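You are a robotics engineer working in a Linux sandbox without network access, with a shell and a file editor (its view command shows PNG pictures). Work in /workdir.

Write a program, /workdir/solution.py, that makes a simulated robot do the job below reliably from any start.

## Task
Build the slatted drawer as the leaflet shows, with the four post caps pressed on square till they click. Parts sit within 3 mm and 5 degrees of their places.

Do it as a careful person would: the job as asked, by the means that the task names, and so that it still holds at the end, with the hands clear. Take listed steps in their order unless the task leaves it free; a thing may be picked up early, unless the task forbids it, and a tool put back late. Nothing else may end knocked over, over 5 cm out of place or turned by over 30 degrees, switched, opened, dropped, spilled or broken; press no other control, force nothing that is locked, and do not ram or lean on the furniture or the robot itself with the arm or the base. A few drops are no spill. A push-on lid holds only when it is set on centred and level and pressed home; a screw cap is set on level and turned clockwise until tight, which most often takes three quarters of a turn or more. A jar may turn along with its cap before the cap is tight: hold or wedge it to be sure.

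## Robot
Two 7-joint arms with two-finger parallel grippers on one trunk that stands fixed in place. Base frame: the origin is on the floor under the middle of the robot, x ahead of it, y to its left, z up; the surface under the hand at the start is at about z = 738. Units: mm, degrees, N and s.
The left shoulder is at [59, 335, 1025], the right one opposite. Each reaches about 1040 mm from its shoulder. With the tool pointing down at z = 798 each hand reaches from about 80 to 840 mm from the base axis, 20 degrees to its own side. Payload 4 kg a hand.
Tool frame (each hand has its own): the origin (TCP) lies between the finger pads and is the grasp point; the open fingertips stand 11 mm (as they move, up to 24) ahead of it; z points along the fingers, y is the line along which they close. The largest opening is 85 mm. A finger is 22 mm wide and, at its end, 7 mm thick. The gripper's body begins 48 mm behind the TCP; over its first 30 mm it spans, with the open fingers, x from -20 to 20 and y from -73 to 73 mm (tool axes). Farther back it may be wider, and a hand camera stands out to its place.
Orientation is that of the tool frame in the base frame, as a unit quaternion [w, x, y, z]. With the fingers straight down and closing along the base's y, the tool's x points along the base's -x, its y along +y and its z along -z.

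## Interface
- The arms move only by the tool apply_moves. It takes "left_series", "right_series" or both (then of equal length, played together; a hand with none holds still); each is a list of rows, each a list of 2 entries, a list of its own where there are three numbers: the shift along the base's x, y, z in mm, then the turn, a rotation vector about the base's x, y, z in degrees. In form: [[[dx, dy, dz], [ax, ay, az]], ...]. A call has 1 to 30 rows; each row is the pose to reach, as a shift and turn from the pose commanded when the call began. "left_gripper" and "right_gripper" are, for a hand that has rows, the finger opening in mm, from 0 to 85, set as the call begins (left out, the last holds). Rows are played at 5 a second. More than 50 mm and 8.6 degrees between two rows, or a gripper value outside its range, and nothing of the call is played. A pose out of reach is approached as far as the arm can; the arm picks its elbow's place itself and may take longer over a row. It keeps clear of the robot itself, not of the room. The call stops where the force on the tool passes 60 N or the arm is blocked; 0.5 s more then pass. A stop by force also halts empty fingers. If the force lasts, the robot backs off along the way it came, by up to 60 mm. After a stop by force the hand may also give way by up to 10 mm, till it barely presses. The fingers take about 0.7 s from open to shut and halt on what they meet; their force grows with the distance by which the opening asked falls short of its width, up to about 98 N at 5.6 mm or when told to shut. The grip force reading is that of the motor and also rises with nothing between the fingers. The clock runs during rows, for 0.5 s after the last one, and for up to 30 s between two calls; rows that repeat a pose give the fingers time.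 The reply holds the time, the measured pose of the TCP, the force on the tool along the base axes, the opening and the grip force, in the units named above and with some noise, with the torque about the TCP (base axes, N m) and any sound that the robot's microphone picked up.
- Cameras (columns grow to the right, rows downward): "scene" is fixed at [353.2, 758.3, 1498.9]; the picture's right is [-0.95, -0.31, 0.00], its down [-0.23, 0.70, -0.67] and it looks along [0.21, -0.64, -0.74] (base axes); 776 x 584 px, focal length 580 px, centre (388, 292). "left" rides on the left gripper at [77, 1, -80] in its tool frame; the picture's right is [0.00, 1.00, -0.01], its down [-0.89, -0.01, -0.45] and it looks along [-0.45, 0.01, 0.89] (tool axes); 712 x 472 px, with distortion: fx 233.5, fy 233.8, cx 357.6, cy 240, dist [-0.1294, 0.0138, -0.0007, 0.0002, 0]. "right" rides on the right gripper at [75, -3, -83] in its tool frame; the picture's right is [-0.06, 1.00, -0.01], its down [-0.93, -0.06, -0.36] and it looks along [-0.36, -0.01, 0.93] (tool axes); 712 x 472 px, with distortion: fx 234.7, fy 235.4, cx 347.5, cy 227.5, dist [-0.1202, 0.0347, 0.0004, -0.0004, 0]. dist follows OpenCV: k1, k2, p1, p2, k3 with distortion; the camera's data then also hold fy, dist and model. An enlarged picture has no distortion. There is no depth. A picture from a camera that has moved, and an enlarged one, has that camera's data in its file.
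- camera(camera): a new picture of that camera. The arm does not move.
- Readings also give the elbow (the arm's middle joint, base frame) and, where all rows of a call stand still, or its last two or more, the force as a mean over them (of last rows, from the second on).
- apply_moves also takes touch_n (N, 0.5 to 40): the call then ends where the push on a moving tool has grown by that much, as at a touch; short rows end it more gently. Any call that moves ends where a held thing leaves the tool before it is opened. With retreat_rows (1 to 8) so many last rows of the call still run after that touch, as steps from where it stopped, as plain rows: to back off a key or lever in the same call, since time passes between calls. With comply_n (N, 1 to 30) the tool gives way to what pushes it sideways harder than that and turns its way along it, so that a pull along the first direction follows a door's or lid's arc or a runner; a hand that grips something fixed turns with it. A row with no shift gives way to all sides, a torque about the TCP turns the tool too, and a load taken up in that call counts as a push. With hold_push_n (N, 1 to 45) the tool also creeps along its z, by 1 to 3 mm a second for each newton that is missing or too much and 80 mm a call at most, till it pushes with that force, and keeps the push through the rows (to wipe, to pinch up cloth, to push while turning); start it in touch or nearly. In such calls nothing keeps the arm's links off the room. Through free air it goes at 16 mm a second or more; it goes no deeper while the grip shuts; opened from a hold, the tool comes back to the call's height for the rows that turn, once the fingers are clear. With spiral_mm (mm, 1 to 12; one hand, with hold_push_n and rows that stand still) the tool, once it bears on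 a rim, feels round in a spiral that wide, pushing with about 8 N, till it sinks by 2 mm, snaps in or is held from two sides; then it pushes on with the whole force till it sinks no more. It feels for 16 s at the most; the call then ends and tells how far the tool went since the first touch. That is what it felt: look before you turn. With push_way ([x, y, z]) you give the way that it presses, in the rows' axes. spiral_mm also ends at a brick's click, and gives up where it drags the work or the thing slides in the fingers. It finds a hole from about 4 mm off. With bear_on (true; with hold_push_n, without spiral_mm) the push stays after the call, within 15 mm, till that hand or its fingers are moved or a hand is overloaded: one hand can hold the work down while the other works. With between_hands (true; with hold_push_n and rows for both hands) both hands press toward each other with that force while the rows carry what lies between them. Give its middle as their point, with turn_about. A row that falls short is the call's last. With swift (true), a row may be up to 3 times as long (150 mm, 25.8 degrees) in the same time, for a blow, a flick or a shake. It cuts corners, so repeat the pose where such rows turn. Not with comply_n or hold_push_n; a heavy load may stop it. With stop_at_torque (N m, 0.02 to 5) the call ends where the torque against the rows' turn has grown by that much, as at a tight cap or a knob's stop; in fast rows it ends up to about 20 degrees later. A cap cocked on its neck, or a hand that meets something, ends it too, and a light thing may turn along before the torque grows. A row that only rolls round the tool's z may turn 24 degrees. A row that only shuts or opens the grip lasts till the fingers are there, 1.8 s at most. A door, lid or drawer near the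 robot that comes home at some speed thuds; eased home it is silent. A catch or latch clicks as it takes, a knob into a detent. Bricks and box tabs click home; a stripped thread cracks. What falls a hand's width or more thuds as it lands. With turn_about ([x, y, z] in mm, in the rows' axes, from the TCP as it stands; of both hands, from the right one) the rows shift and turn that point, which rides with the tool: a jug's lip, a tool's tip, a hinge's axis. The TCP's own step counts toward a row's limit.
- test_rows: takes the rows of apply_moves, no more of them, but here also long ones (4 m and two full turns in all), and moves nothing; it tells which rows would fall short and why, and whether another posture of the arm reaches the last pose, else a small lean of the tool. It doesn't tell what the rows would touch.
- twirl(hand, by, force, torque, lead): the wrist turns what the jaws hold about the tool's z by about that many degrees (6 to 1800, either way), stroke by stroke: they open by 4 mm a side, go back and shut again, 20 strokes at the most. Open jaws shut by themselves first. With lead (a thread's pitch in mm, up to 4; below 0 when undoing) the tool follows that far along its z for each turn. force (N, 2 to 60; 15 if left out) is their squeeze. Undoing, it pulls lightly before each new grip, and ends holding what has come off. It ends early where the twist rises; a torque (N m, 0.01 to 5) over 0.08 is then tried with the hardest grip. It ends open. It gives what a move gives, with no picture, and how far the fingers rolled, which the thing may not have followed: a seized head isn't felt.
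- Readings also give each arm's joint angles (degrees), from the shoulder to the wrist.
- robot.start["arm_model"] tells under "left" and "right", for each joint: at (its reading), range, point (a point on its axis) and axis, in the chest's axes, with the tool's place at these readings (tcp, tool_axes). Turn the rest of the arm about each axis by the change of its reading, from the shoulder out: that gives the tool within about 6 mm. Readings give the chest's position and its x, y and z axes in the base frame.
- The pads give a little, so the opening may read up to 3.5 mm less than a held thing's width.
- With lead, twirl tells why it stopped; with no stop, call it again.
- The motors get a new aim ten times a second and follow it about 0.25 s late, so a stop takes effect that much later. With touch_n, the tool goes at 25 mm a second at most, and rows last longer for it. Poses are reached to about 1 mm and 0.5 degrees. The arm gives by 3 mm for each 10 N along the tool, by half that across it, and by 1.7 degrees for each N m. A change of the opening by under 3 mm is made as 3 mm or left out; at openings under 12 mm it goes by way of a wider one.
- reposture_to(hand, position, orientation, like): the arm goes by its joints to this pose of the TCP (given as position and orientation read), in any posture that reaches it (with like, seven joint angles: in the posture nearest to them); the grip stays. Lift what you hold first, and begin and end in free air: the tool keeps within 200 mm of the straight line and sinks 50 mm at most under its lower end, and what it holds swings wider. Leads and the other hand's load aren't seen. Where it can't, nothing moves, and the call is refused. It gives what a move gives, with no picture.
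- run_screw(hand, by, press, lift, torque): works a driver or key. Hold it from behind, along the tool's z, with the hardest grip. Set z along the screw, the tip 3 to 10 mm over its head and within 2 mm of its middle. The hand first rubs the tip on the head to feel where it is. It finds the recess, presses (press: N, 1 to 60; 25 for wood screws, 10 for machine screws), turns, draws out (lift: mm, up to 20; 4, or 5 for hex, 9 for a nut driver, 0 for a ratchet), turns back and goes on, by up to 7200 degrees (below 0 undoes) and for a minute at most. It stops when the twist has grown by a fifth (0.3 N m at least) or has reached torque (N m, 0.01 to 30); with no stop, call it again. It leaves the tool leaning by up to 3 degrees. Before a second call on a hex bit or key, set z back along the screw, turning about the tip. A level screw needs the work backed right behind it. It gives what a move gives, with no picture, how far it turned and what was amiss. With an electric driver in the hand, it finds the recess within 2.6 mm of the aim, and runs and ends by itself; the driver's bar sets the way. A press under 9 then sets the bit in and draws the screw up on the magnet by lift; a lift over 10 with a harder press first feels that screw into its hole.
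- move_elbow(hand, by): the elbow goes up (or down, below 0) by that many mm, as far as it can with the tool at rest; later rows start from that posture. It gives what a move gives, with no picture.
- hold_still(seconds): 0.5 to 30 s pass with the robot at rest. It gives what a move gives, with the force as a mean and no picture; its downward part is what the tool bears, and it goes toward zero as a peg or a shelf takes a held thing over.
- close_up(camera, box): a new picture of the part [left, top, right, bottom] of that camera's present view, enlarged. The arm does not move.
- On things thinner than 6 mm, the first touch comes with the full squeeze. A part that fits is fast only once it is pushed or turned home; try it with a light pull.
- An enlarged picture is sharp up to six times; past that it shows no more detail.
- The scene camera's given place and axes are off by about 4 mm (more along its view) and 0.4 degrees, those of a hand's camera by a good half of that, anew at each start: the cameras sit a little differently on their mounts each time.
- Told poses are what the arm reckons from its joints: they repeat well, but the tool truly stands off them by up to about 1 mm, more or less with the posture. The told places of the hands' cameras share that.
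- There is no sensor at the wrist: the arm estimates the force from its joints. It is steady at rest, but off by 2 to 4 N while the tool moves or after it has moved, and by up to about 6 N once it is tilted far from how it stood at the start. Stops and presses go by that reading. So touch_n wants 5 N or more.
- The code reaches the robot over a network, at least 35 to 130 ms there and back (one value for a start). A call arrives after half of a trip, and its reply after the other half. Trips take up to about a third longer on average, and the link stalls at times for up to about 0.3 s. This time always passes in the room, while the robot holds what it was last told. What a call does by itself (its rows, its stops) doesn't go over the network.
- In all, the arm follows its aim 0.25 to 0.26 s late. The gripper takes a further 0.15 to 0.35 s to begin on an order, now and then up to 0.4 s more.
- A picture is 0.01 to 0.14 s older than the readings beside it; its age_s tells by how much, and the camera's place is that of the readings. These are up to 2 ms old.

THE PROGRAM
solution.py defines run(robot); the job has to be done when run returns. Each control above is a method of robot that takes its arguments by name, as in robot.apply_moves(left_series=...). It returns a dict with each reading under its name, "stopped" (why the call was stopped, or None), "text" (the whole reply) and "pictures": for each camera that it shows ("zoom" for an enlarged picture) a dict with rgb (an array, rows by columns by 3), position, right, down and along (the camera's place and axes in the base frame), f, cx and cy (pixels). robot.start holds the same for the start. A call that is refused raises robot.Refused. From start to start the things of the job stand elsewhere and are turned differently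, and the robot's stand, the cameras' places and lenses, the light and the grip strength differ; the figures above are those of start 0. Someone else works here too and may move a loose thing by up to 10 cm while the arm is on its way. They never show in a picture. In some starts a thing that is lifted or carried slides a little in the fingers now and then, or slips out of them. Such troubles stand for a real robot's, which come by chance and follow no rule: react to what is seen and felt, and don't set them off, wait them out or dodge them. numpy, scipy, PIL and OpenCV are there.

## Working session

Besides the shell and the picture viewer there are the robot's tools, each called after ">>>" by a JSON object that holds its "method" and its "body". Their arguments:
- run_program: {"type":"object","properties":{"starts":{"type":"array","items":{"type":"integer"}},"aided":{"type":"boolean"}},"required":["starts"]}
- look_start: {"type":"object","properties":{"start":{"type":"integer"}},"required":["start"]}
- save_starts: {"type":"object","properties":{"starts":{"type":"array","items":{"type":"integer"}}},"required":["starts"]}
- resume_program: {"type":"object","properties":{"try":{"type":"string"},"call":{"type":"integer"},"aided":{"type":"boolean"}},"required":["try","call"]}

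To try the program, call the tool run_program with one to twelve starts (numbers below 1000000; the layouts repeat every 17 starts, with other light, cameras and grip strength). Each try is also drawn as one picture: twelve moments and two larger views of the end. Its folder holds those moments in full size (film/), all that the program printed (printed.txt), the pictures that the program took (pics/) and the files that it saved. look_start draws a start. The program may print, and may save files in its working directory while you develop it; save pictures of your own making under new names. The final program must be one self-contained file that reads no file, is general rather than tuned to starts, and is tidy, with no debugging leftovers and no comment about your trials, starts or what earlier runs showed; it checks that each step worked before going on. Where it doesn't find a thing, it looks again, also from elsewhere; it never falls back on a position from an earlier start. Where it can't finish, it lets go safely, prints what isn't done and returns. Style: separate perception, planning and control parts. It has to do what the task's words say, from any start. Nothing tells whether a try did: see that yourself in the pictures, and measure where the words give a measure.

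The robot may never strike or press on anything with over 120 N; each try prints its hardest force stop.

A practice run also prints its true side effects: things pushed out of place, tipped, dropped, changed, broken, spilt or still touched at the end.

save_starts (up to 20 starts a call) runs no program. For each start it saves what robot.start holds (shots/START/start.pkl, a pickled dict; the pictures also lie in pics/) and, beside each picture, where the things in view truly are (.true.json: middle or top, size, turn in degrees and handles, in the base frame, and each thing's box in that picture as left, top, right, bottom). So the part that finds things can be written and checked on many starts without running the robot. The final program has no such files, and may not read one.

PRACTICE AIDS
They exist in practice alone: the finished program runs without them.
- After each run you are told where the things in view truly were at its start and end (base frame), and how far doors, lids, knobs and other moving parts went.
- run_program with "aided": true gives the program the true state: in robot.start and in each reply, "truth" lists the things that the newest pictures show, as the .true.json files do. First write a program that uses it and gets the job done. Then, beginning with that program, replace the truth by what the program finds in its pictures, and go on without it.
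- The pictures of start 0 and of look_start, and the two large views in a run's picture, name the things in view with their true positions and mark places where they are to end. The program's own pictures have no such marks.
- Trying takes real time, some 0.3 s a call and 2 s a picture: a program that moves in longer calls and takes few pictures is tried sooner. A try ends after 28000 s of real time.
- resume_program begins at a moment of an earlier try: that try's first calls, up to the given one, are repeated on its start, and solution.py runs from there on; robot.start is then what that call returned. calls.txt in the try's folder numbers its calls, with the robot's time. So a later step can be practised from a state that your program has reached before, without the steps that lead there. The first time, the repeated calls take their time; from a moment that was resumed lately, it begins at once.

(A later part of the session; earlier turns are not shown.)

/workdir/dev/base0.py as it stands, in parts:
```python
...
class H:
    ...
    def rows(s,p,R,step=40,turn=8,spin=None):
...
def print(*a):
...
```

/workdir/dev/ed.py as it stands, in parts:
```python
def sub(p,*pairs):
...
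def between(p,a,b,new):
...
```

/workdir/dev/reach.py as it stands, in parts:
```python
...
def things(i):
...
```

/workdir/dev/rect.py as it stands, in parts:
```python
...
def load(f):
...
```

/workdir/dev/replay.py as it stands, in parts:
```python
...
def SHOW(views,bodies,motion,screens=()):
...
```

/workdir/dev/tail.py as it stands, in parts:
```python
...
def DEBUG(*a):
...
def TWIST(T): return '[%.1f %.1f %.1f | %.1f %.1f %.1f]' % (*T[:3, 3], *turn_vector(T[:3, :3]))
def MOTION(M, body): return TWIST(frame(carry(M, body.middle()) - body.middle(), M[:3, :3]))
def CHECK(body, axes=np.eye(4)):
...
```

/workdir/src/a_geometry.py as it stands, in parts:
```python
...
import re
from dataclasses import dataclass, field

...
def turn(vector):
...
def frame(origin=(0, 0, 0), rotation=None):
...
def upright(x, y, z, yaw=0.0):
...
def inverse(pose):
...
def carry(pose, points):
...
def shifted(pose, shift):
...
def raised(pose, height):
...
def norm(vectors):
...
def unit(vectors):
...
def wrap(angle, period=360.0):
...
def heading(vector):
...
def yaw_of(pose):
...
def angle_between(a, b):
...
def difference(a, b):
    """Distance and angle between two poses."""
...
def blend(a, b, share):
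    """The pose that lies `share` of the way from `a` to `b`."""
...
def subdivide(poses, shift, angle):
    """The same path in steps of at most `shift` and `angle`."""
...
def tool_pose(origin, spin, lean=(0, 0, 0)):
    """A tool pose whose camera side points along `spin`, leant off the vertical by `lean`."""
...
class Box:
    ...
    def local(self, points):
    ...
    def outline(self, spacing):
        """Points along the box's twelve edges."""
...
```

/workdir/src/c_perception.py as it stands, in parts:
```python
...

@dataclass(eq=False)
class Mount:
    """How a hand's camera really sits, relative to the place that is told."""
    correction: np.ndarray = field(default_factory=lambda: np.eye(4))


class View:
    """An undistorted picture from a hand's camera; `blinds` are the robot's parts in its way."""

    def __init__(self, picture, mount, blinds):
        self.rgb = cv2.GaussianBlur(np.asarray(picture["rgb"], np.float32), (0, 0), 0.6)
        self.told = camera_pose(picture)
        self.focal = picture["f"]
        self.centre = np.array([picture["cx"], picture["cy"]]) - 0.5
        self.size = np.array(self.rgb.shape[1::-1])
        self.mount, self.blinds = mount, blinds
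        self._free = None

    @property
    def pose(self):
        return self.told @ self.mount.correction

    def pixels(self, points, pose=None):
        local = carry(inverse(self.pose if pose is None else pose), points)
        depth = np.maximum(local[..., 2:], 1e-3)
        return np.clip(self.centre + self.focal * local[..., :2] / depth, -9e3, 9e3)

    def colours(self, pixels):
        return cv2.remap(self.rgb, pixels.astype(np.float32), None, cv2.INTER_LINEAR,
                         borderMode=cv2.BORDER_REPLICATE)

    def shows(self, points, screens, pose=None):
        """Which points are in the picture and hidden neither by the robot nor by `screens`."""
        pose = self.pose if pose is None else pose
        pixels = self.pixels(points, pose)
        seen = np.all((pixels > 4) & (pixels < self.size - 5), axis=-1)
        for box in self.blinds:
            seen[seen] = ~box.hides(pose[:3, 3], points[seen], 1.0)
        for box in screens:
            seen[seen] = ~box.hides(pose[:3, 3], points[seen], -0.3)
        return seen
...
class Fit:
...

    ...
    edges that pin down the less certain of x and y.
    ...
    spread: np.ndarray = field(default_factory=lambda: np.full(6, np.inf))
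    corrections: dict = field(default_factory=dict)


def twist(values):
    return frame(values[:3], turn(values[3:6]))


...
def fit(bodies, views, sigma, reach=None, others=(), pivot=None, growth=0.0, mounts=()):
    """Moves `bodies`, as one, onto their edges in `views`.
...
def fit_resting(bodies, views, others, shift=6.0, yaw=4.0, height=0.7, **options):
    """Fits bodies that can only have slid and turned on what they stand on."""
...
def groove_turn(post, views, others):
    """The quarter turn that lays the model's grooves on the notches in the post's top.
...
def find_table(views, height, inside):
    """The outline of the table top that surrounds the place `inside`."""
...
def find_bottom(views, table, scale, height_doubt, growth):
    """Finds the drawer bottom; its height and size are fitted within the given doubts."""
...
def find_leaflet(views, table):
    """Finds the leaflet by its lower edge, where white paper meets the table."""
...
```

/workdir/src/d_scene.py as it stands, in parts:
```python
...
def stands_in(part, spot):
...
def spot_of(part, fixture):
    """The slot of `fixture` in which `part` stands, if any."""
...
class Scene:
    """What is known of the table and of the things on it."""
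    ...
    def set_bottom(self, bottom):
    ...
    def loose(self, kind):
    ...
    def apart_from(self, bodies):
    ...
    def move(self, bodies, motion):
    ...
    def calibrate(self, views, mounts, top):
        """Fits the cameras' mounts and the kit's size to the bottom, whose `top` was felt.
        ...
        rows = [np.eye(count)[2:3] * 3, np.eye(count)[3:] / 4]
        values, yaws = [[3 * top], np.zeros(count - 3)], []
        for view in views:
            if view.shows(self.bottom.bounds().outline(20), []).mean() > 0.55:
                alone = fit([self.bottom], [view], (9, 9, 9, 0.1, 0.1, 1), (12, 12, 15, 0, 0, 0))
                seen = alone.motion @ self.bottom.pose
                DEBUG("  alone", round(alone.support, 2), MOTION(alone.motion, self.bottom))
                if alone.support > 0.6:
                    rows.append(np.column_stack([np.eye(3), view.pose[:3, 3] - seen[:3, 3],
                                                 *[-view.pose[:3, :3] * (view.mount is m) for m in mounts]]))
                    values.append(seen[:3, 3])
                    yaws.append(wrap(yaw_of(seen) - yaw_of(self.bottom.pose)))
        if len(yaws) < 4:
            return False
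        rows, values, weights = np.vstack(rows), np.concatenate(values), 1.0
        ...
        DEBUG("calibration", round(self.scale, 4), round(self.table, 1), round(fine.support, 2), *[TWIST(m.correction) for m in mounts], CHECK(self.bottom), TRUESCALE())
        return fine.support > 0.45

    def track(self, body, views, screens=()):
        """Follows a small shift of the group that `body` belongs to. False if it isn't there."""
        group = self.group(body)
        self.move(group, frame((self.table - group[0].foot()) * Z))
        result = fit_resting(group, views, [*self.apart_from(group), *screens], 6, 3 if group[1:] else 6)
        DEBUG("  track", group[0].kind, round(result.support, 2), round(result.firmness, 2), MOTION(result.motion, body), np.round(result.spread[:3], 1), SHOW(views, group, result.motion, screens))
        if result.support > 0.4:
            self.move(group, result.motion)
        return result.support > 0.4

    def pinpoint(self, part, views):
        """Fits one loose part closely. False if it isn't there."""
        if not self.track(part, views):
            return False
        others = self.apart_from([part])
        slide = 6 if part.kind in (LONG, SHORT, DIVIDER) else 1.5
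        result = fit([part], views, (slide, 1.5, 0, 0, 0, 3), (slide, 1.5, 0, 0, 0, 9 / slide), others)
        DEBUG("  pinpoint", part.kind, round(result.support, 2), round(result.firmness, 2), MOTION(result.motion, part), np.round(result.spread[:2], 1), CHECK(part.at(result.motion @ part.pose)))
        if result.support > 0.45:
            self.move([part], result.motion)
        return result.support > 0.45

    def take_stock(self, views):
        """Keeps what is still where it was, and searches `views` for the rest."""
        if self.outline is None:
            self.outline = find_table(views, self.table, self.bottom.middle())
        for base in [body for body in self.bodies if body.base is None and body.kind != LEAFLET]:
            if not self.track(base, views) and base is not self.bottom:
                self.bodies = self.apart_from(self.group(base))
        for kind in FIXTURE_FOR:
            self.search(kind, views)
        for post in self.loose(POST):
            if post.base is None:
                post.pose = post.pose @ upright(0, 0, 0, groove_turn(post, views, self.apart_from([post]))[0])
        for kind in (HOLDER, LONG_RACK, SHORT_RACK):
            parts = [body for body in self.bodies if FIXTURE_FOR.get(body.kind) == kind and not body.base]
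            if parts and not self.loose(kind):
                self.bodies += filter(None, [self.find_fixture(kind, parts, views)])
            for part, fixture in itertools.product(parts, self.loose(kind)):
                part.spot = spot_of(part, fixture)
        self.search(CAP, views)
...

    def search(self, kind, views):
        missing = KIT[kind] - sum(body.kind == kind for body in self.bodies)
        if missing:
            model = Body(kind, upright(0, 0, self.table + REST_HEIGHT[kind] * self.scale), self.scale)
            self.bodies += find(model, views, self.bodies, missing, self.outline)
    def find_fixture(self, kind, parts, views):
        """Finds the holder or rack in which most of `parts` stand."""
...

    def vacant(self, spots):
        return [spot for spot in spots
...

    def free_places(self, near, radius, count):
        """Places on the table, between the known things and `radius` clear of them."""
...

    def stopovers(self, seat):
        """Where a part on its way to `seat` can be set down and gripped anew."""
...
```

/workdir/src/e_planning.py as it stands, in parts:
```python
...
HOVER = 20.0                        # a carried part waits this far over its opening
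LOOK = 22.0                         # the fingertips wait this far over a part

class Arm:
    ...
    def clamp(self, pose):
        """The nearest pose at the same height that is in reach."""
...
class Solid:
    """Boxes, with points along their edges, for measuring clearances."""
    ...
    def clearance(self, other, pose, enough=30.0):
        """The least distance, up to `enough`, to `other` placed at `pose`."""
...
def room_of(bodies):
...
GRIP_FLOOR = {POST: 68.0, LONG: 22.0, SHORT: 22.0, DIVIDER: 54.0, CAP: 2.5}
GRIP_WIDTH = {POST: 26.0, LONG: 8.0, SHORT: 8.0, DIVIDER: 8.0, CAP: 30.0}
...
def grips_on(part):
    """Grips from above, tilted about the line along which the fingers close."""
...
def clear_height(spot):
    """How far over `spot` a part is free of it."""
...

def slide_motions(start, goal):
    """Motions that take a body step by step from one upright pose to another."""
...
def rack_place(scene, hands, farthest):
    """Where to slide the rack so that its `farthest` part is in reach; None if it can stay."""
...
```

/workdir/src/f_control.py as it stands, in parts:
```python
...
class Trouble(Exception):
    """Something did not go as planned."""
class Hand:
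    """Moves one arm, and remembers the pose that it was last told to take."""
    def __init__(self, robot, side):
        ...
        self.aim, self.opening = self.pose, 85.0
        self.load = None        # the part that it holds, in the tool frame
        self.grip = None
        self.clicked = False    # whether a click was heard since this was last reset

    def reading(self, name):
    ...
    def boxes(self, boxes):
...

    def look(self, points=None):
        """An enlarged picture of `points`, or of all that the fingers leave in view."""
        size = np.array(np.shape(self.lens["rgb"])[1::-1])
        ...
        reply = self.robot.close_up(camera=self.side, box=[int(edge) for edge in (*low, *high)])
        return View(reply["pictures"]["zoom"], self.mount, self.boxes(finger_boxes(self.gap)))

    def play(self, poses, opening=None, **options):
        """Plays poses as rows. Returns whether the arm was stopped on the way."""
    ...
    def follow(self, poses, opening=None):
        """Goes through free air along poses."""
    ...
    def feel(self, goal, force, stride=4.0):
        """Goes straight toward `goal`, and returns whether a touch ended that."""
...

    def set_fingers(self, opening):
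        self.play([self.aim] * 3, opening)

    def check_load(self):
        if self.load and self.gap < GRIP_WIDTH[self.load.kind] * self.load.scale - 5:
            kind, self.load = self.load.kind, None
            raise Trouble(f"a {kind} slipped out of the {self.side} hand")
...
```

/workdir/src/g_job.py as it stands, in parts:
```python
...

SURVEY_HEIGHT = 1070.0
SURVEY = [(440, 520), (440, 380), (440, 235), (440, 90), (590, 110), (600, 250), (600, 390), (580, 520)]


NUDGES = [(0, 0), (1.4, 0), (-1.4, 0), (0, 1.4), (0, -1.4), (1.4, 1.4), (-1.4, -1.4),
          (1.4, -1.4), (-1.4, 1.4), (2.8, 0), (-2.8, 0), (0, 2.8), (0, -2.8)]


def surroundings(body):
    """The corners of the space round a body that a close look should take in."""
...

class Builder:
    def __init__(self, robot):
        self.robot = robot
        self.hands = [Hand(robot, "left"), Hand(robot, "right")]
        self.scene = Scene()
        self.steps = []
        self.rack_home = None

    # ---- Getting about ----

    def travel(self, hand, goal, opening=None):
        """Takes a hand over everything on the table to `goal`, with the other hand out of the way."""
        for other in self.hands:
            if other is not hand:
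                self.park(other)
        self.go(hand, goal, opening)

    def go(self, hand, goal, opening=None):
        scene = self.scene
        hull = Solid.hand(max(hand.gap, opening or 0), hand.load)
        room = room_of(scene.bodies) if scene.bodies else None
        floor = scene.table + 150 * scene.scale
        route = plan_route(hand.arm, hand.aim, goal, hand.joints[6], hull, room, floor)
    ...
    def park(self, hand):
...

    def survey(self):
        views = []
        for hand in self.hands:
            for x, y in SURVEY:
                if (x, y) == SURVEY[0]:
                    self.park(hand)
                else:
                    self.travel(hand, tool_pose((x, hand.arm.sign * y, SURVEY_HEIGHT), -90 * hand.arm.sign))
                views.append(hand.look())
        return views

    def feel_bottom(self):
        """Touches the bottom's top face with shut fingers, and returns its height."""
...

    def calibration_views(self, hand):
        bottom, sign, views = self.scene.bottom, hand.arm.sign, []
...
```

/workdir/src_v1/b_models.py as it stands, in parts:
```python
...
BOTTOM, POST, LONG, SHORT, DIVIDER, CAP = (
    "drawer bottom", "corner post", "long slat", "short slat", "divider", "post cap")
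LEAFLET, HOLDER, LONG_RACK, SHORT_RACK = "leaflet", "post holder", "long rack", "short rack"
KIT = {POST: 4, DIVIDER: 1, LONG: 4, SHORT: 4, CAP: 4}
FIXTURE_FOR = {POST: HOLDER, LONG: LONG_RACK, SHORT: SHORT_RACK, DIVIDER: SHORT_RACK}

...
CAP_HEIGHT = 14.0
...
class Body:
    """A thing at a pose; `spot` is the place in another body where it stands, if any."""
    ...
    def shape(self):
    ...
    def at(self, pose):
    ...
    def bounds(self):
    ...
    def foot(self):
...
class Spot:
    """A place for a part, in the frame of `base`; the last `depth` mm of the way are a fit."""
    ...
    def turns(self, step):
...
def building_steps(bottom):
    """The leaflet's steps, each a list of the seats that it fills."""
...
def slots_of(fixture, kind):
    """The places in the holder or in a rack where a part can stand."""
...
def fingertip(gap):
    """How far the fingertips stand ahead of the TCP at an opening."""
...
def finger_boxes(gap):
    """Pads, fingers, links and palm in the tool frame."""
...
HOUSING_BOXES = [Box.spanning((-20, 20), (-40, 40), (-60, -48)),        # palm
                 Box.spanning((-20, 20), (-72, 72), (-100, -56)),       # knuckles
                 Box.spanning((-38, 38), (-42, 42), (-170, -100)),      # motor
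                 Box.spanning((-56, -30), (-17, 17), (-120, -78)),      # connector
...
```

```bash
cd /workdir && python3 - <<'E'
exec(open('dev/ed.py').read())
sub('src/b_models.py','''FIXTURE_FOR =''','''BOARDS = (LONG, SHORT, DIVIDER)
FIXTURE_FOR =''')

# ---------------- scene
sub('src/d_scene.py','''        values, yaws = [[3 * top], np.zeros(count - 3)], []
        for view in views:
            if view.shows(self.bottom.bounds().outline(20), []).mean() > 0.55:
                alone = fit([self.bottom], [view], (9, 9, 9, 0.1, 0.1, 1), (12, 12, 15, 0, 0, 0))
                seen = alone.motion @ self.bottom.pose
                DEBUG("  alone", round(alone.support, 2), MOTION(alone.motion, self.bottom))
                if alone.support > 0.6:
                    rows.append(np.column_stack([np.eye(3), view.pose[:3, 3] - seen[:3, 3],
                                                 *[-view.pose[:3, :3] * (view.mount is m) for m in mounts]]))
                    values.append(seen[:3, 3])
                    yaws.append(wrap(yaw_of(seen) - yaw_of(self.bottom.pose)))
        if len(yaws) < 4:
''','''        values, yaws = [[3 * top], np.zeros(count - 3)], []
        showing = [view for view in views if view.shows(self.bottom.bounds().outline(20), []).mean() > 0.55]
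        for view in showing:
            alone = fit([self.bottom], [view], (9, 9, 9, 0.1, 0.1, 1), (12, 12, 15, 0, 0, 0))
            seen = alone.motion @ self.bottom.pose
            if alone.support > 0.6:
                rows.append(np.column_stack([np.eye(3), view.pose[:3, 3] - seen[:3, 3],
                                             *[-view.pose[:3, :3] * (view.mount is m) for m in mounts]]))
                values.append(seen[:3, 3])
                yaws.append(wrap(yaw_of(seen) - yaw_of(self.bottom.pose)))
        if len(yaws) < max(4, 0.85 * len(showing)):
''','return fine.support > 0.45','return fine.support > 0.6')
between('src/d_scene.py','    def track(self','    def search(self','''    def track(self, body, views, screens=()):
        """Follows a small shift of the group that `body` belongs to. False if it isn't there."""
        group = self.group(body)
        self.move(group, frame((self.table - group[0].foot()) * Z))
        result = fit_resting(group, views, [*self.apart_from(group), *screens], 6, 3 if group[1:] else 6)
        DEBUG("  track", group[0].kind, round(result.support, 2), round(result.firmness, 2), MOTION(result.motion, body), np.round(result.spread[:3], 1), SHOW(views, group, result.motion, screens))
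        if result.sound:
            self.move(group, result.motion)
        return result.sound

    def pinpoint(self, part, views):
        """Fits a standing part closely. False if it isn't there."""
        others = self.apart_from([part])
        slide = 6 if part.kind in BOARDS else 1.5
        result = fit([part], views, (slide, 1.5, 0, 0, 0, 3), (slide, 1.5, 0, 0, 0, 9 / slide), others)
        DEBUG("  pinpoint", part.kind, round(result.support, 2), round(result.firmness, 2), MOTION(result.motion, part), np.round(result.spread[:2], 1), CHECK(part.at(result.motion @ part.pose)), SHOW(views, [part], result.motion))
        if result.sound:
            self.move([part], result.motion)
        return result.sound

    def confirm(self, part, views):
        """Whether a part is seen to stand where it is thought to."""
        result = fit([part], views, (2, 2, 3, 2, 2, 2), None, self.apart_from([part]))
        shift, angle = difference(result.motion @ part.bounds().pose, part.bounds().pose)
        DEBUG("  confirm", part.kind, round(result.support, 2), round(result.firmness, 2), round(shift, 1), round(angle, 1), CHECK(part), SHOW(views, [part], result.motion))
        return result.support > 0.55 and shift < 6.5 and angle < 4.5

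    def grooves_agree(self, part, views):
        """Whether a post's grooves face as was thought; if not, its pose is put right."""
        if part.kind != POST:
            return True
        yaw, margin = groove_turn(part, views, self.apart_from([part]))
        if yaw and margin > 0.22:
            part.pose = part.pose @ upright(0, 0, 0, yaw)
            return False
        return True

    def forget(self, bodies):
        self.bodies = self.apart_from(bodies)
        self.built = {seat: part for seat, part in self.built.items() if part not in bodies}

    def review(self, views):
        """Follows what has shifted a little, and forgets what is no longer where it was."""
        if not self.track(self.bottom, views):
            self.follow_bottom(views)
        for base in [body for body in self.bodies if not body.base and body.kind not in (BOTTOM, LEAFLET)]:
            if not self.track(base, views):
                self.forget(self.group(base))
        self.forget([part for part in self.bodies if part.base and not self.confirm(part, views)])

    def follow_bottom(self, views):
        """Finds the bottom anew after it was moved, with all that stands in it."""
        seen = find_bottom(views, self.table, self.scale, 0.7, 0)
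        if seen:
            yaw = wrap(yaw_of(seen.pose) - yaw_of(self.bottom.pose), 180) + yaw_of(self.bottom.pose)
            self.move(self.group(self.bottom), upright(*seen.pose[:3, 3], yaw) @ inverse(self.bottom.pose))

    def take_stock(self, views, held=()):
        """Searches `views` for the parts that are neither known nor `held`, and for their fixtures."""
        if self.outline is None:
            self.outline = find_table(views, self.table, self.bottom.middle())
        for kind in FIXTURE_FOR:
            self.search(kind, views, held)
        for post in self.loose(POST):
            if post.base is None:
                post.pose = post.pose @ upright(0, 0, 0, groove_turn(post, views, self.apart_from([post]))[0])
        for kind in (HOLDER, LONG_RACK, SHORT_RACK):
            parts = [body for body in self.bodies if FIXTURE_FOR.get(body.kind) == kind and not body.base]
            if parts and not self.loose(kind):
                self.bodies += filter(None, [self.find_fixture(kind, parts, views)])
            for part, fixture in itertools.product(parts, self.loose(kind)):
                part.spot = spot_of(part, fixture)
            self.forget([part for part in parts if not part.base])
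        self.search(CAP, views, held)
        DEBUG("stock", *["\\n   " + body.kind + " " + CHECK(body) for body in self.bodies])

    def missing(self, kind, held=()):
        return KIT[kind] - sum(body.kind == kind for body in (*self.bodies, *held))

''')
sub('src/d_scene.py','''    def search(self, kind, views):
        missing = KIT[kind] - sum(body.kind == kind for body in self.bodies)
        if missing:
''','''    def search(self, kind, views, held):
        if missing := self.missing(kind, held):
''')
between('src/d_scene.py','    def vacant(self','    def free_places','''    def occupant(self, spot):
        return next((part for part in self.bodies if part.kind in KIT and stands_in(part, spot)), None)

    def vacant(self, spots):
        return [spot for spot in spots if not self.occupant(spot)]

''')
between('src/d_scene.py','    def stopovers(self',None,'''    def stores(self, kind, near):
        """Where a part can be put by: in its fixture or, for a cap, on the table `near` a place."""
        if kind == CAP:
            return [spot for place in self.free_places(near, 45, 4)
                    for spot in Spot(CAP, None, upright(*place, self.table), 0).turns(45)]
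        slots = [slot for fixture in self.loose(FIXTURE_FOR[kind]) for slot in slots_of(fixture, kind)]
        return [spot for slot in self.vacant(slots) for spot in slot.turns(90 if kind == POST else 180)]

    def stopovers(self, seat):
        """Where a part on its way to `seat` can be set down and gripped anew."""
        spots = self.stores(seat.kind, np.array([450, seat.pose[1, 3] / 2]))
        alike = [spot for step in building_steps(self.bottom) for spot in step
                 if spot.kind == seat.kind != CAP and spot.depth == seat.depth]
        return spots + [spot for other in self.vacant(alike)
                        for spot in other.turns(90 if seat.kind == POST else 180)]
''')
sub('src/c_perception.py','''    corrections: dict = field(default_factory=dict)
''','''    corrections: dict = field(default_factory=dict)

    @property
    def sound(self):
        return self.support > 0.5 and self.firmness > 0.35
''')

# ---------------- planning
between('src/e_planning.py','@dataclass\nclass Transfer','def slide_motions','''@dataclass
class Transfer:
    hand: object    # None where the part already stands as it should
    part: Body
    grip: Grip
    spot: Spot
    seat: Spot      # the seat that this fills; None for a stopover
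    cost: float


class Planner:
    """Chooses hands, grips and, where no grip serves at both ends, a place to regrip."""
    REGRIP_COST = 10.0

    def __init__(self, scene, hands, kind, grips=None):
        self.scene, self.hands = scene, hands
        self.grips = grips or grips_on(Body(kind, np.eye(4), scene.scale))
        self.open = Solid.hand(self.grips[0].opening)
        self.shut = Solid(finger_boxes(self.grips[0].width))
        self.rooms, self.crowdings, self.tables = {}, {}, {}

    def crowding(self, tool, part):
        """A cost that grows as the hand at `tool` nears things other than `part`."""
        key = (tuple(np.round(tool[:3], 2).flat), part)
        if key not in self.crowdings:
            if part not in self.rooms:
                self.rooms[part] = room_of(self.scene.apart_from([part]))
            clear = min(self.rooms[part].clearance(hull, tool) for hull in (self.open, self.shut))
            low = carry(tool, self.open.points)[:, 2].min() - self.scene.table
            self.crowdings[key] = 12 / clear if clear > 2 and low > 0.5 else np.inf
        return self.crowdings[key]

    def strains(self, pose, lift):
        """For each hand and grip, the cost of holding a part at `pose` and `lift` higher."""
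        return np.array([[grip.cost + max(hand.arm.strain(raised(pose @ grip.pose, up)) for up in (0, lift))
                          for grip in self.grips] for hand in self.hands])

    def costs(self, pose, lift, part):
        key = (pose.tobytes(), lift, part)
        if key not in self.tables:
            table = self.strains(pose, lift)
            for k in np.flatnonzero(np.isfinite(table).any(axis=0)):
                table[:, k] += self.crowding(pose @ self.grips[k].pose, part)
            self.tables[key] = table
        return self.tables[key]

    def pick_costs(self, part):
        if part not in self.scene.bodies:
            return np.zeros(1)
        return self.costs(part.pose, max(clear_height(part.spot), 55), part)

    def put_costs(self, part, spot):
        close = part in self.scene.bodies and norm(part.pose[:3, 3] - spot.pose[:3, 3]) < 150
        return self.costs(spot.pose, max(clear_height(spot), 45), part if close else None)

    def transfer(self, part, spot, seat=None, rest=0.0):
        costs = self.pick_costs(part) + self.put_costs(part, spot) + rest
        hand, grip = np.unravel_index(np.argmin(costs), costs.shape)
        return Transfer(self.hands[hand], part, self.grips[grip], spot, seat, costs.min())

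    def first_transfer(self, part, seat, regrip=True):
        """The first transfer on the cheapest way of `part` to `seat`."""
        goals = seat.turns(part.shape.symmetry)
        for goal in goals:
            if part.base is seat.base and max(difference(goal.pose, part.pose)) < 8:
                return Transfer(None, part, None, goal, seat, 0.0)
        ways = [self.transfer(part, goal, seat) for goal in goals]
        if regrip and min(way.cost for way in ways) > self.REGRIP_COST + self.pick_costs(part).min():
            ends = np.min([self.put_costs(part, goal) for goal in goals], axis=0)
            for stop in self.scene.stopovers(seat):
                onward = (self.put_costs(part, stop) + ends).min() + self.REGRIP_COST
                ways.append(self.transfer(part, stop, None, onward))
        return min(ways, key=lambda way: way.cost)

    def next_transfers(self, parts, seats):
        """Shares `parts` out among `seats`; returns the first transfers that can be made now."""
        chosen = []
        for regrip in (False, True) if parts else ():
            ways = [[self.first_transfer(part, seat, regrip) for seat in seats] for part in parts]
            pairs = linear_sum_assignment([[min(way.cost, 1e3) ** 2 for way in row] for row in ways])
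            chosen = [ways[i][k] for i, k in zip(*pairs)]
            if max(way.cost for way in chosen) < 1.5 * self.REGRIP_COST:
                break
        return [way for way in chosen
                if np.isfinite(way.cost) and self.scene.occupant(way.spot) in (None, way.part)]

    def put_by(self, part):
        """The easiest way of a part to a place where it can wait, if there is any."""
        ways = [self.transfer(part, spot) for spot in self.scene.stores(part.kind, part.middle())]
        return min((way for way in ways if np.isfinite(way.cost)), key=lambda way: way.cost, default=None)


def meeting(arms, tools, height):
    """Where in mid-air a part lets two arms take their `tools` poses, given in its frame.

    Returns the strain and the part's pose. The hands come down from both sides in a V.
    """
    down = unit(sum(tool[:3, 2] for tool in tools))
    aside = unit(sum(-arm.sign * tool[:3, 2] for arm, tool in zip(arms, tools)))
    centred = frame(rotation=np.array([np.cross(down, aside), aside, -down])) @ frame(-tools[0][:3, 3])
    options = []
    for x, pitch, yaw in itertools.product((520, 440, 600), (-15, 0, -35), (0, 25, -25)):
        pose = frame((x, 0, height), turn(yaw * Z) @ turn(pitch * Y)) @ centred
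        strain = sum(arm.strain(pose @ tool @ frame(back * Z))
                     for arm, tool in zip(arms, tools) for back in (0, -STANDOFF))
        options.append((strain, pose))
        if strain < 0.5:
            break
    return min(options, key=lambda option: option[0])


def side_views(board):
    """Tool poses, in a board's frame, from which the camera sees one of its faces."""
    middle = board.at(np.eye(4)).middle()
    return [frame(middle, turn(face * X) @ turn(spin * Z)) @ frame((-36, 0, -150))
            for face in (90, -90) for spin in (0, 180)]


''')
sub('src/e_planning.py','''LOOK = 22.0 ''','''STANDOFF = 70.0                     # a hand nears the other one in a straight line from this far
LOOK = 22.0 ''')

# ---------------- control
sub('src/f_control.py','''    def look(self, points=None):
        """An enlarged picture of `points`, or of all that the fingers leave in view."""''','''    def look(self, points=None, blinds=()):
        """An enlarged picture of `points`, or of all that the fingers leave in view."""''',
'self.boxes(finger_boxes(self.gap)))','[*self.boxes(finger_boxes(self.gap)), *blinds])',
'''        if self.load and self.gap < GRIP_WIDTH[self.load.kind] * self.load.scale - 5:
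''','''        if self.load and self.gap < self.grip.width - 5:
''','''    def set_fingers(self''','''    def wiggle(self, radius):
        """Pushes down lightly and rubs once round a small circle."""
        centre = raised(self.aim, self.pose[2, 3] - self.aim[2, 3] - 3.5)
        circle = [shifted(centre, radius * turn(angle * Z) @ X) for angle in range(0, 400, 30)]
        self.play([blend(self.aim, centre, 0.5), centre, *circle, centre])
        self.check_load()

    def press(self):
        """Presses down, harder each time, until it clicks; takes the push off after each try."""
        for force in (12, 20, 30, 40):
            if not self.clicked:
                touch = self.aim
                self.feel(raised(touch, -1.1 * force), force, 2)
                DEBUG("  pressed", force, self.clicked, np.round(self.pose[:3, 3] - touch[:3, 3], 1), self.reading("ft_force"), self.reply["stopped"] is not None)
                self.play(subdivide([self.aim, raised(touch, self.pose[2, 3] - touch[2, 3])], 10, 2)[1:])
        return self.clicked

    def set_fingers(self''','''        self.load = None        # the part that it holds, in the tool frame
        self.grip = None
''','''        self.load = None        # the part that it holds, in the tool frame
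        self.grip = None        # how it took that part
''')

# ---------------- job
between('src/g_job.py','SURVEY_HEIGHT =','def surroundings','''SURVEY_HEIGHT = 1070.0
SURVEY = [(440, 520), (440, 380), (440, 235), (440, 90), (590, 110), (600, 250), (600, 390), (580, 520)]
SURVEY_CHANGES = [(0, 0, 0), (45, -65, 25), (-35, -35, -25)]    # x, y and spin, for looking from elsewhere
MEETING_HEIGHT = 270.0
NUDGES = [(0, 0), (0, 0), (1.5, 0), (-1.5, 0), (0, 1.5), (0, -1.5), (0, 3), (0, -3)]
MOST_SETBACKS = 4       # in a row, with no further part built


''')
between('src/g_job.py','class Builder:','    def go(self','''class Builder:
    def __init__(self, robot):
        self.hands = [Hand(robot, "left"), Hand(robot, "right")]
        self.scene = Scene()
        self.steps = []
        self.survey_changes = itertools.cycle(SURVEY_CHANGES)
        self.rack_home = None       # where the short rack stood, while it is slid nearer

    def partner(self, hand):
        return self.hands[hand is self.hands[0]]

    def loads(self):
        return [hand.load for hand in self.hands if hand.load]

    # ---- Getting about ----

    def travel(self, hand, goal, opening=None):
        """Takes a hand over everything on the table to `goal`, with the other hand out of the way."""
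        self.park(self.partner(hand))
        self.go(hand, goal, opening)

''')
between('src/g_job.py','    def survey(self','    def feel_bottom','''    def survey(self):
        """Pictures of the whole table, from other places than the last time."""
        views, (ahead, aside, spin) = [], next(self.survey_changes)
        for hand, (x, y) in itertools.product(self.hands, SURVEY):
            sign = hand.arm.sign
            pose = tool_pose((x + ahead, sign * (y + aside), SURVEY_HEIGHT), sign * (spin - 90))
            self.travel(hand, hand.arm.clamp(pose))
            views.append(hand.look(None, hand.held().boxes() if hand.load else ()))
        return views

''')
between('src/g_job.py','    def calibration_views',None,'''    def views_round_bottom(self, hand, height):
        bottom, sign, views = self.scene.bottom, hand.arm.sign, []
        middle = bottom.pose[:3, 3]
        out = unit((middle - hand.arm.shoulder) * (X + Y))
        aside = np.cross(Z, out)
        corners = np.vstack([body.bounds().corners() for body in self.scene.group(bottom)])
        for spin, lean in ((-125, -10 * aside), (-80, 25 * sign * out - 15 * aside),
                           (0, -28 * aside), (125, -10 * aside)):
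            pose = tool_pose(middle + height * Z, heading(out) + sign * spin, lean)
            self.travel(hand, hand.arm.clamp(pose), 30)
            views.append(hand.look(corners))
        return views

    def get_bearings(self):
        """Measures the bottom, the cameras and the table's height, then finds all other things."""
        scene = self.scene = Scene()
        for hand in self.hands:
            hand.mount = Mount()
            self.park(hand)
        views = self.survey()
        bottom = find_bottom(views, scene.table, scene.scale, 12, 0.06)
        if bottom is None:
            raise Trouble("the drawer bottom was not found")
        scene.set_bottom(bottom)
        scene.bodies += filter(None, [find_leaflet(views, scene.table)])
        for hand in self.hands[::-1]:
            views += self.views_round_bottom(hand, 170)
        top, near = self.feel_bottom()
        if not scene.calibrate(views + near, [hand.mount for hand in self.hands], top):
            raise Trouble("the drawer bottom could not be measured")
        scene.take_stock(views)
        self.steps = building_steps(scene.bottom)

    # ---- Taking parts ----

    def seize(self, hand, part, grip):
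        """Looks closely at a part and grips it. Returns the part as it lies in the tool frame."""
        scene = self.scene
        reach_in = part.top() - part.pose[2, 3] - GRIP_FLOOR[part.kind] * scene.scale
        self.travel(hand, hand.arm.clamp(raised(part.pose @ grip.pose, reach_in + LOOK)), grip.opening)
        views = [hand.look(surroundings(part))]
        if not (scene.track(part, views) and scene.pinpoint(part, views)):
            raise Trouble(f"a {part.kind} is not where it was seen")
        if not scene.grooves_agree(part, views):
            raise Trouble("a post's grooves face another way than it seemed")
        tool = part.pose @ grip.pose
        hand.follow([raised(tool, reach_in + 5)])
        if hand.feel(tool, 7) and hand.feel(tool, 9) and hand.pose[2, 3] > tool[2, 3] + 4:
            raise Trouble(f"the fingers met something over a {part.kind}")
        hand.clasp(grip)
        scene.move([part], hand.pose @ inverse(grip.pose) @ inverse(part.pose))
        offset = carry(inverse(hand.pose), tool[:3, 3]) * (X + Z)
        return part.at(frame(offset) @ inverse(grip.pose))

    def draw_out(self, hand, spot):
        """Lifts the held part until it is free of `spot`."""
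        seated = hand.load.at(spot.pose) if spot else hand.held()
        for force in (25, 40):
            rise = seated.foot() + clear_height(spot) - hand.held().foot()
            if rise < 3 or not hand.feel(raised(hand.aim, rise), force, 5):
                return
        raise Trouble(f"a {hand.load.kind} is stuck")

    def pick(self, hand, part, grip):
        hand.load = self.seize(hand, part, grip)
        self.scene.forget([part])
        self.draw_out(hand, part.spot)

    def let_go(self, hand):
        hand.load = None
        hand.set_fingers(hand.grip.opening)
        hand.follow([hand.arm.clamp(raised(hand.aim, 50))])

    def examine(self, hand):
        """The other hand looks from the side at how a held board has slid or turned in the fingers."""
        other, own = self.partner(hand), inverse(hand.load.pose)
        options = [(*meeting([hand.arm, other.arm], [own, view], self.scene.table + MEETING_HEIGHT), view)
                   for view in side_views(hand.load)]
        strain, pose, view = min(options, key=lambda option: option[0])
        if not np.isfinite(strain):
            return
        self.travel(hand, pose @ own)
        self.go(other, pose @ view)
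        held, blinds = hand.held(), hand.boxes(finger_boxes(hand.gap) + HOUSING_BOXES)
        views = [other.look(Box(held.bounds().pose, held.bounds().half + 40).corners(), blinds)]
        motion = slide_in_fingers(held, hand.pads()[:3, 3], views)
        DEBUG("  examine", round(strain, 1), MOTION(motion, held), SHOW(views, [held], motion), CHECK(held.at(motion @ held.pose)))
        hand.load.pose = inverse(hand.pose) @ motion @ held.pose

    # ---- Putting parts in ----

    def sight(self, hand, spot):
        """Measures where `spot` is and, for a post or a cap, how far it has slid in the fingers."""
        held, pads = hand.held(), hand.pads()
        view = hand.look(np.vstack([held.bounds().corners(), surroundings(held.at(spot.pose))]))
        if held.kind not in BOARDS:
            result = fit([held], [view], (0.25, 0.3, 8, 0.2, 0.2, 0.2), (0, 0, 15, 0, 0, 0), (), pads)
            DEBUG("  load", held.kind, round(result.support, 2), TWIST(inverse(pads) @ result.motion @ pads), np.round(result.spread[::2], 1), SHOW([view], [held], result.motion), CHECK(held.at(result.motion @ held.pose), pads))
            if result.support > 0.4:
                hand.load.pose = inverse(hand.pose) @ result.motion @ held.pose
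        if spot.base and not self.scene.track(spot.base, [view], [hand.held()]):
            raise Trouble(f"the {spot.base.kind} is not where it was seen")

    def lower(self, hand, spot, nudge):
        """Feels the held part down into `spot`, and returns whether it went all the way in."""
        seated = shifted(spot.pose, hand.pads()[:3, :2] @ nudge) @ inverse(hand.load.pose)
        radii, height = [1.2] if spot.kind in BOARDS else [1.5, 2.3, 3.2], np.inf
        hand.follow([raised(seated, clear_height(spot) - 3)])
        while True:
            hand.feel(raised(seated, -9), 6, 3)
            before, height = height, hand.held().pose[2, 3] - spot.pose[2, 3]
            DEBUG("  sunk", spot.kind, nudge, radii, "to", round(height, 1), np.round(hand.pose[:2, 3] - seated[:2, 3], 1), hand.reading("ft_force"))
            if height < 4.5:
                return True
            if height > before - 2:
                if not radii:
                    return False
                hand.wiggle(radii.pop(0))

    def insert(self, hand, spot):
        """Lines the held part up over its spot and feels it in."""
        for nudge in NUDGES:
            self.travel(hand, raised(spot.pose, clear_height(spot)) @ inverse(hand.load.pose))
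            self.sight(hand, spot)
            if self.lower(hand, spot, nudge):
                return
            self.draw_out(hand, spot)
            if spot.kind in BOARDS:
                self.examine(hand)
        raise Trouble(f"a {spot.kind} does not go in")

    def put(self, hand, spot, seat):
        """Puts the held part in `spot`, lets go and checks how it stands."""
        scene = self.scene
        hand.clicked = False
        self.insert(hand, spot)
        home = seat and (spot.kind != CAP or hand.press())
        part = Body(spot.kind, spot.pose, scene.scale, spot)
        scene.bodies.append(part)
        self.let_go(hand)
        views = [hand.look(surroundings(part))]
        if home and (spot.kind == CAP or scene.grooves_agree(part, views)):
            scene.built[seat] = part
        if not (scene.track(part, views) and scene.confirm(part, views)):
            raise Trouble(f"a {part.kind} does not stand as it was put")

    def press_home(self, cap):
        """Presses on a cap's top with shut fingers."""
        top = cap.pose[:3, 3] + CAP_HEIGHT * cap.scale * Z
        poses = [(hand.arm.strain(raised(pose, 30)) + abs(lean), hand, pose)
                 for hand, spin, lean in itertools.product(self.hands, range(0, 360, 30), (0, 12, -12, 24, -24))
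                 for pose in [tool_pose(top, spin, lean * turn(spin * Z) @ X) @ frame(-fingertip(0) * Z)]]
        _, hand, pose = min(poses, key=lambda option: option[0])
        self.travel(hand, raised(pose, 30), 0)
        hand.clicked = False
        hand.feel(raised(pose, -6), 6, 3)
        clicked = hand.press()
        hand.follow([raised(pose, 30)])
        if not clicked:
            raise Trouble("a cap does not click")

    def transfer(self, way):
        DEBUG("TRANSFER", way.part.kind, way.hand and way.hand.side, "tilt", way.grip and round(angle_between(way.grip.pose[:3, 2], -Z) * np.sign(way.grip.pose[2, 0] + 1e-9)), "cost", round(way.cost, 1), "seat" if way.seat else "stopover", np.round(way.spot.local[:3, 3]))
        if way.hand is None:
            if way.part.kind == CAP:
                self.press_home(way.part)
            self.scene.built[way.seat] = way.part
            return
        if not way.hand.load:
            self.pick(way.hand, way.part, way.grip)
        self.put(way.hand, way.spot, way.seat)

    # ---- Making room at the short rack ----

    def racked(self, kind):
        return [part for part in self.supply(kind) if part.base and part.base.kind == SHORT_RACK]

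    def slide_rack(self, goal):
        """Slides the short rack over the table by a part that stands in it."""
        scene, ways = self.scene, []
        for handle in self.racked(SHORT)[:1] or self.racked(DIVIDER):
            spot = Spot(handle.kind, None, slide_motions(handle.base.pose, goal)[-1] @ handle.pose, 0)
            ways.append(Planner(scene, self.hands, handle.kind).transfer(handle, spot))
        if not ways or not np.isfinite(ways[0].cost):
            raise Trouble("the rack cannot be slid")
        hand, handle, rack = ways[0].hand, ways[0].part, ways[0].part.base
        DEBUG("SLIDE", ways[0].cost, MOTION(goal @ inverse(rack.pose), rack))
        self.seize(hand, handle, ways[0].grip)
        start = hand.aim
        hand.play([motion @ start for motion in slide_motions(rack.pose, goal)], touch_n=14)
        scene.move(scene.group(rack), hand.aim @ inverse(start))
        self.let_go(hand)
        if not scene.track(rack, [hand.look(surroundings(rack))]) or difference(rack.pose, goal)[0] > 20:
            raise Trouble("the rack did not slide to where it should")

    def fetch_rack(self):
        """Brings the short rack nearer, if its farthest part is out of reach."""
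        parts = self.racked(SHORT) + self.racked(DIVIDER)
        if len(parts) == KIT[SHORT] + KIT[DIVIDER]:
            place = rack_place(self.scene, self.hands, max(parts, key=lambda part: part.pose[0, 3]))
            if place is not None:
                self.rack_home = parts[0].base.pose if self.rack_home is None else self.rack_home
                self.slide_rack(place)

    def return_rack(self):
        if self.rack_home is not None:
            self.slide_rack(self.rack_home)
            self.rack_home = None

    def shift_divider(self, slats):
        """Moves the tall divider to another slot, where it leaves the fingers more room at `slats`."""
        def hindered(place):
            return sum(norm(slat.pose[:2, 3] - place.pose[:2, 3]) < 55 for slat in slats)

        for divider in self.racked(DIVIDER):
            slots = [slot for slot in self.scene.stores(DIVIDER, None) if hindered(slot) < hindered(divider)]
            if slots:
                planner = Planner(self.scene, self.hands, DIVIDER)
                way = min((planner.transfer(divider, slot, None, 20 * hindered(slot)) for slot in slots),
                          key=lambda way: way.cost)
                if np.isfinite(way.cost):
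                    self.transfer(way)

    # ---- The leaflet's steps ----

    def supply(self, kind):
        """The loose parts of a kind: first those that wait in the drawer, then from near to far."""
        return sorted(self.scene.loose(kind), key=lambda part: (part.base is not self.scene.bottom, part.pose[0, 3]))

    def open_seats(self):
        """The seats still to fill in the first step that isn't done."""
        left = ([seat for seat in step if seat not in self.scene.built] for step in self.steps)
        return next(filter(None, left), [])

    def unload(self, hand, seats):
        """Takes the part that a hand holds toward one of `seats`, or else puts it by."""
        held = hand.held()
        planner = Planner(self.scene, [hand], held.kind, [replace(hand.grip, pose=inverse(hand.load.pose))])
        ways = planner.next_transfers([held], seats) if seats else []
        way = ways[0] if ways else planner.put_by(held)
        if way is None:
            raise Trouble(f"there is no place in reach for the {held.kind} in the {hand.side} hand")
        self.transfer(way)

    def advance(self, seats):
        """Makes the hardest of the transfers toward `seats`, while there is the most room for it."""
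        kinds, ways = sorted({seat.kind for seat in seats}), []
        if SHORT in kinds:
            self.fetch_rack()
            self.shift_divider(self.supply(SHORT)[:sum(seat.kind == SHORT for seat in seats)])
        if DIVIDER in kinds:
            self.return_rack()
        for kind in kinds:
            own = [seat for seat in seats if seat.kind == kind]
            parts = self.supply(kind)[:len(own) if kind == SHORT else None]
            ways += Planner(self.scene, self.hands, kind).next_transfers(parts, own)
        if not ways:
            raise Trouble(f"no {kinds[0]} can be taken to its place")
        self.transfer(max(ways, key=lambda way: way.cost))

    def inspect(self):
        """Looks the drawer over from all sides; what doesn't stand right counts as not built."""
        scene = self.scene
        views = [view for hand in self.hands for view in self.views_round_bottom(hand, 235)]
        scene.track(scene.bottom, views)
        amiss = [part for part in scene.built.values() if not scene.confirm(part, views)]
        if amiss:
            raise Trouble(f"a {amiss[0].kind} does not stand right")

    def clear_hands(self):
        for hand in sorted(self.hands, key=lambda hand: bool(hand.load)):
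            if hand.opening == 0 and not hand.load:
                hand.set_fingers(min(hand.gap + 14, 85))
            self.park(hand)

    def recover(self):
        """Looks the whole table over, and frees the hands of what they hold."""
        self.clear_hands()
        views = self.survey()
        self.scene.review(views)
        self.scene.take_stock(views, self.loads())
        for hand in self.hands:
            if hand.load:
                self.unload(hand, [seat for seat in self.open_seats() if seat.kind == hand.load.kind])

    def attempt(self):
        if self.steps:
            self.recover()
        else:
            self.get_bearings()
        while seats := self.open_seats():
            self.advance(seats)
        self.inspect()

    def wind_up(self):
        """Puts by what the hands hold, slides the rack back and takes the hands clear."""
        for hand in self.hands:
            with suppress(Trouble):
                if hand.load:
                    self.unload(hand, [])
        for action in (self.return_rack, self.clear_hands):
            with suppress(Trouble):
                action()

    def build(self):
        """Does the job. Returns None, or the trouble that it could not get past."""
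        setbacks, most_built, last = 0, 0, None
        while setbacks < MOST_SETBACKS:
            try:
                self.attempt()
                last = None
                break
            except Trouble as trouble:
                DEBUG("TROUBLE", trouble)
                setbacks = setbacks + 1 if len(self.scene.built) <= most_built else 1
                most_built, last = max(most_built, len(self.scene.built)), trouble
        self.wind_up()
        return last


def run(robot):
    builder = Builder(robot)
    trouble = builder.build()
    if trouble:
        left = Counter(KIT) - Counter(part.kind for part in builder.scene.built.values())
        print(f"Not done: {trouble}. Not in place:", ", ".join(f"{n} x {kind}" for kind, n in left.items()))
    else:
        print("The drawer is built, and all four caps have clicked.")
''')
sub('src/a_geometry.py','from dataclasses import dataclass, field','from collections import Counter\nfrom contextlib import suppress\nfrom dataclasses import dataclass, field, replace')
sub('src/f_control.py','''    def check_load(self''','''    def clasp(self, grip):
        self.set_fingers(0)
        self.grip = grip
        DEBUG("  gripped", self.gap, round(grip.width, 1), self.reading("grasp_force"))
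        if not -4 < self.gap - grip.width < 2:
            raise Trouble(f"the {self.side} hand's grip failed")

    def check_load(self''')
sub('src/g_job.py','''        views = [hand.look(surroundings(part))]
        if home and (spot.kind == CAP or scene.grooves_agree(part, views)):
            scene.built[seat] = part
        if not (scene.track(part, views) and scene.confirm(part, views)):
''','''        views = [hand.look(surroundings(part))]
        stands = scene.track(part, views) and scene.confirm(part, views)
        if home and scene.grooves_agree(part, views):
            scene.built[seat] = part
        if not stands:
''')
E
cat > dev/x3.py <<'E'

# experiment: deliberate offsets for the wiggle, forced examine for boards, fingertip press for one cap
_lower = Builder.lower; _cnt = Counter()
def lower(self, hand, spot, nudge):
    _cnt[spot.kind] += 1; n = _cnt[spot.kind]
    if spot.kind == POST and n <= 4:
        for d in [[(1.5, 0), (-1.5, 0), (0, 1.5), (0, -1.5)], [(2.5, 0), (0, -2.5), (-1.8, 1.8)], [(1.5, 1.5), (-1.5, -1.5), (1.5, -1.5)], [(-2.5, 0), (0, 2.5)]][n - 1]:
            DEBUG('  TRY', d, _lower(self, hand, spot, d)); self.draw_out(hand, spot); self.sight(hand, spot)
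    if spot.kind == LONG and n in (1, 3, 6): return _lower(self, hand, spot, {1: (0, 3), 3: (4, 0), 6: (-4, 0)}[n])
    if spot.kind == SHORT and n in (1, 4): return _lower(self, hand, spot, {1: (4, 0), 4: (0, 2)}[n])
    if spot.kind == DIVIDER and n == 2: return _lower(self, hand, spot, (0, 3.5))
    if spot.kind == CAP and n in (1, 2): return _lower(self, hand, spot, {1: (2, 0), 2: (0, 2.5)}[n])
    return _lower(self, hand, spot, nudge)
Builder.lower = lower
_press = Hand.press
def press(self):
    _cnt['p'] += 1
    return self.clicked if _cnt['p'] in (1, 3) else _press(self)
Hand.press = press
E
dev/build.sh dev x3
```

```text
2036 solution.py
```

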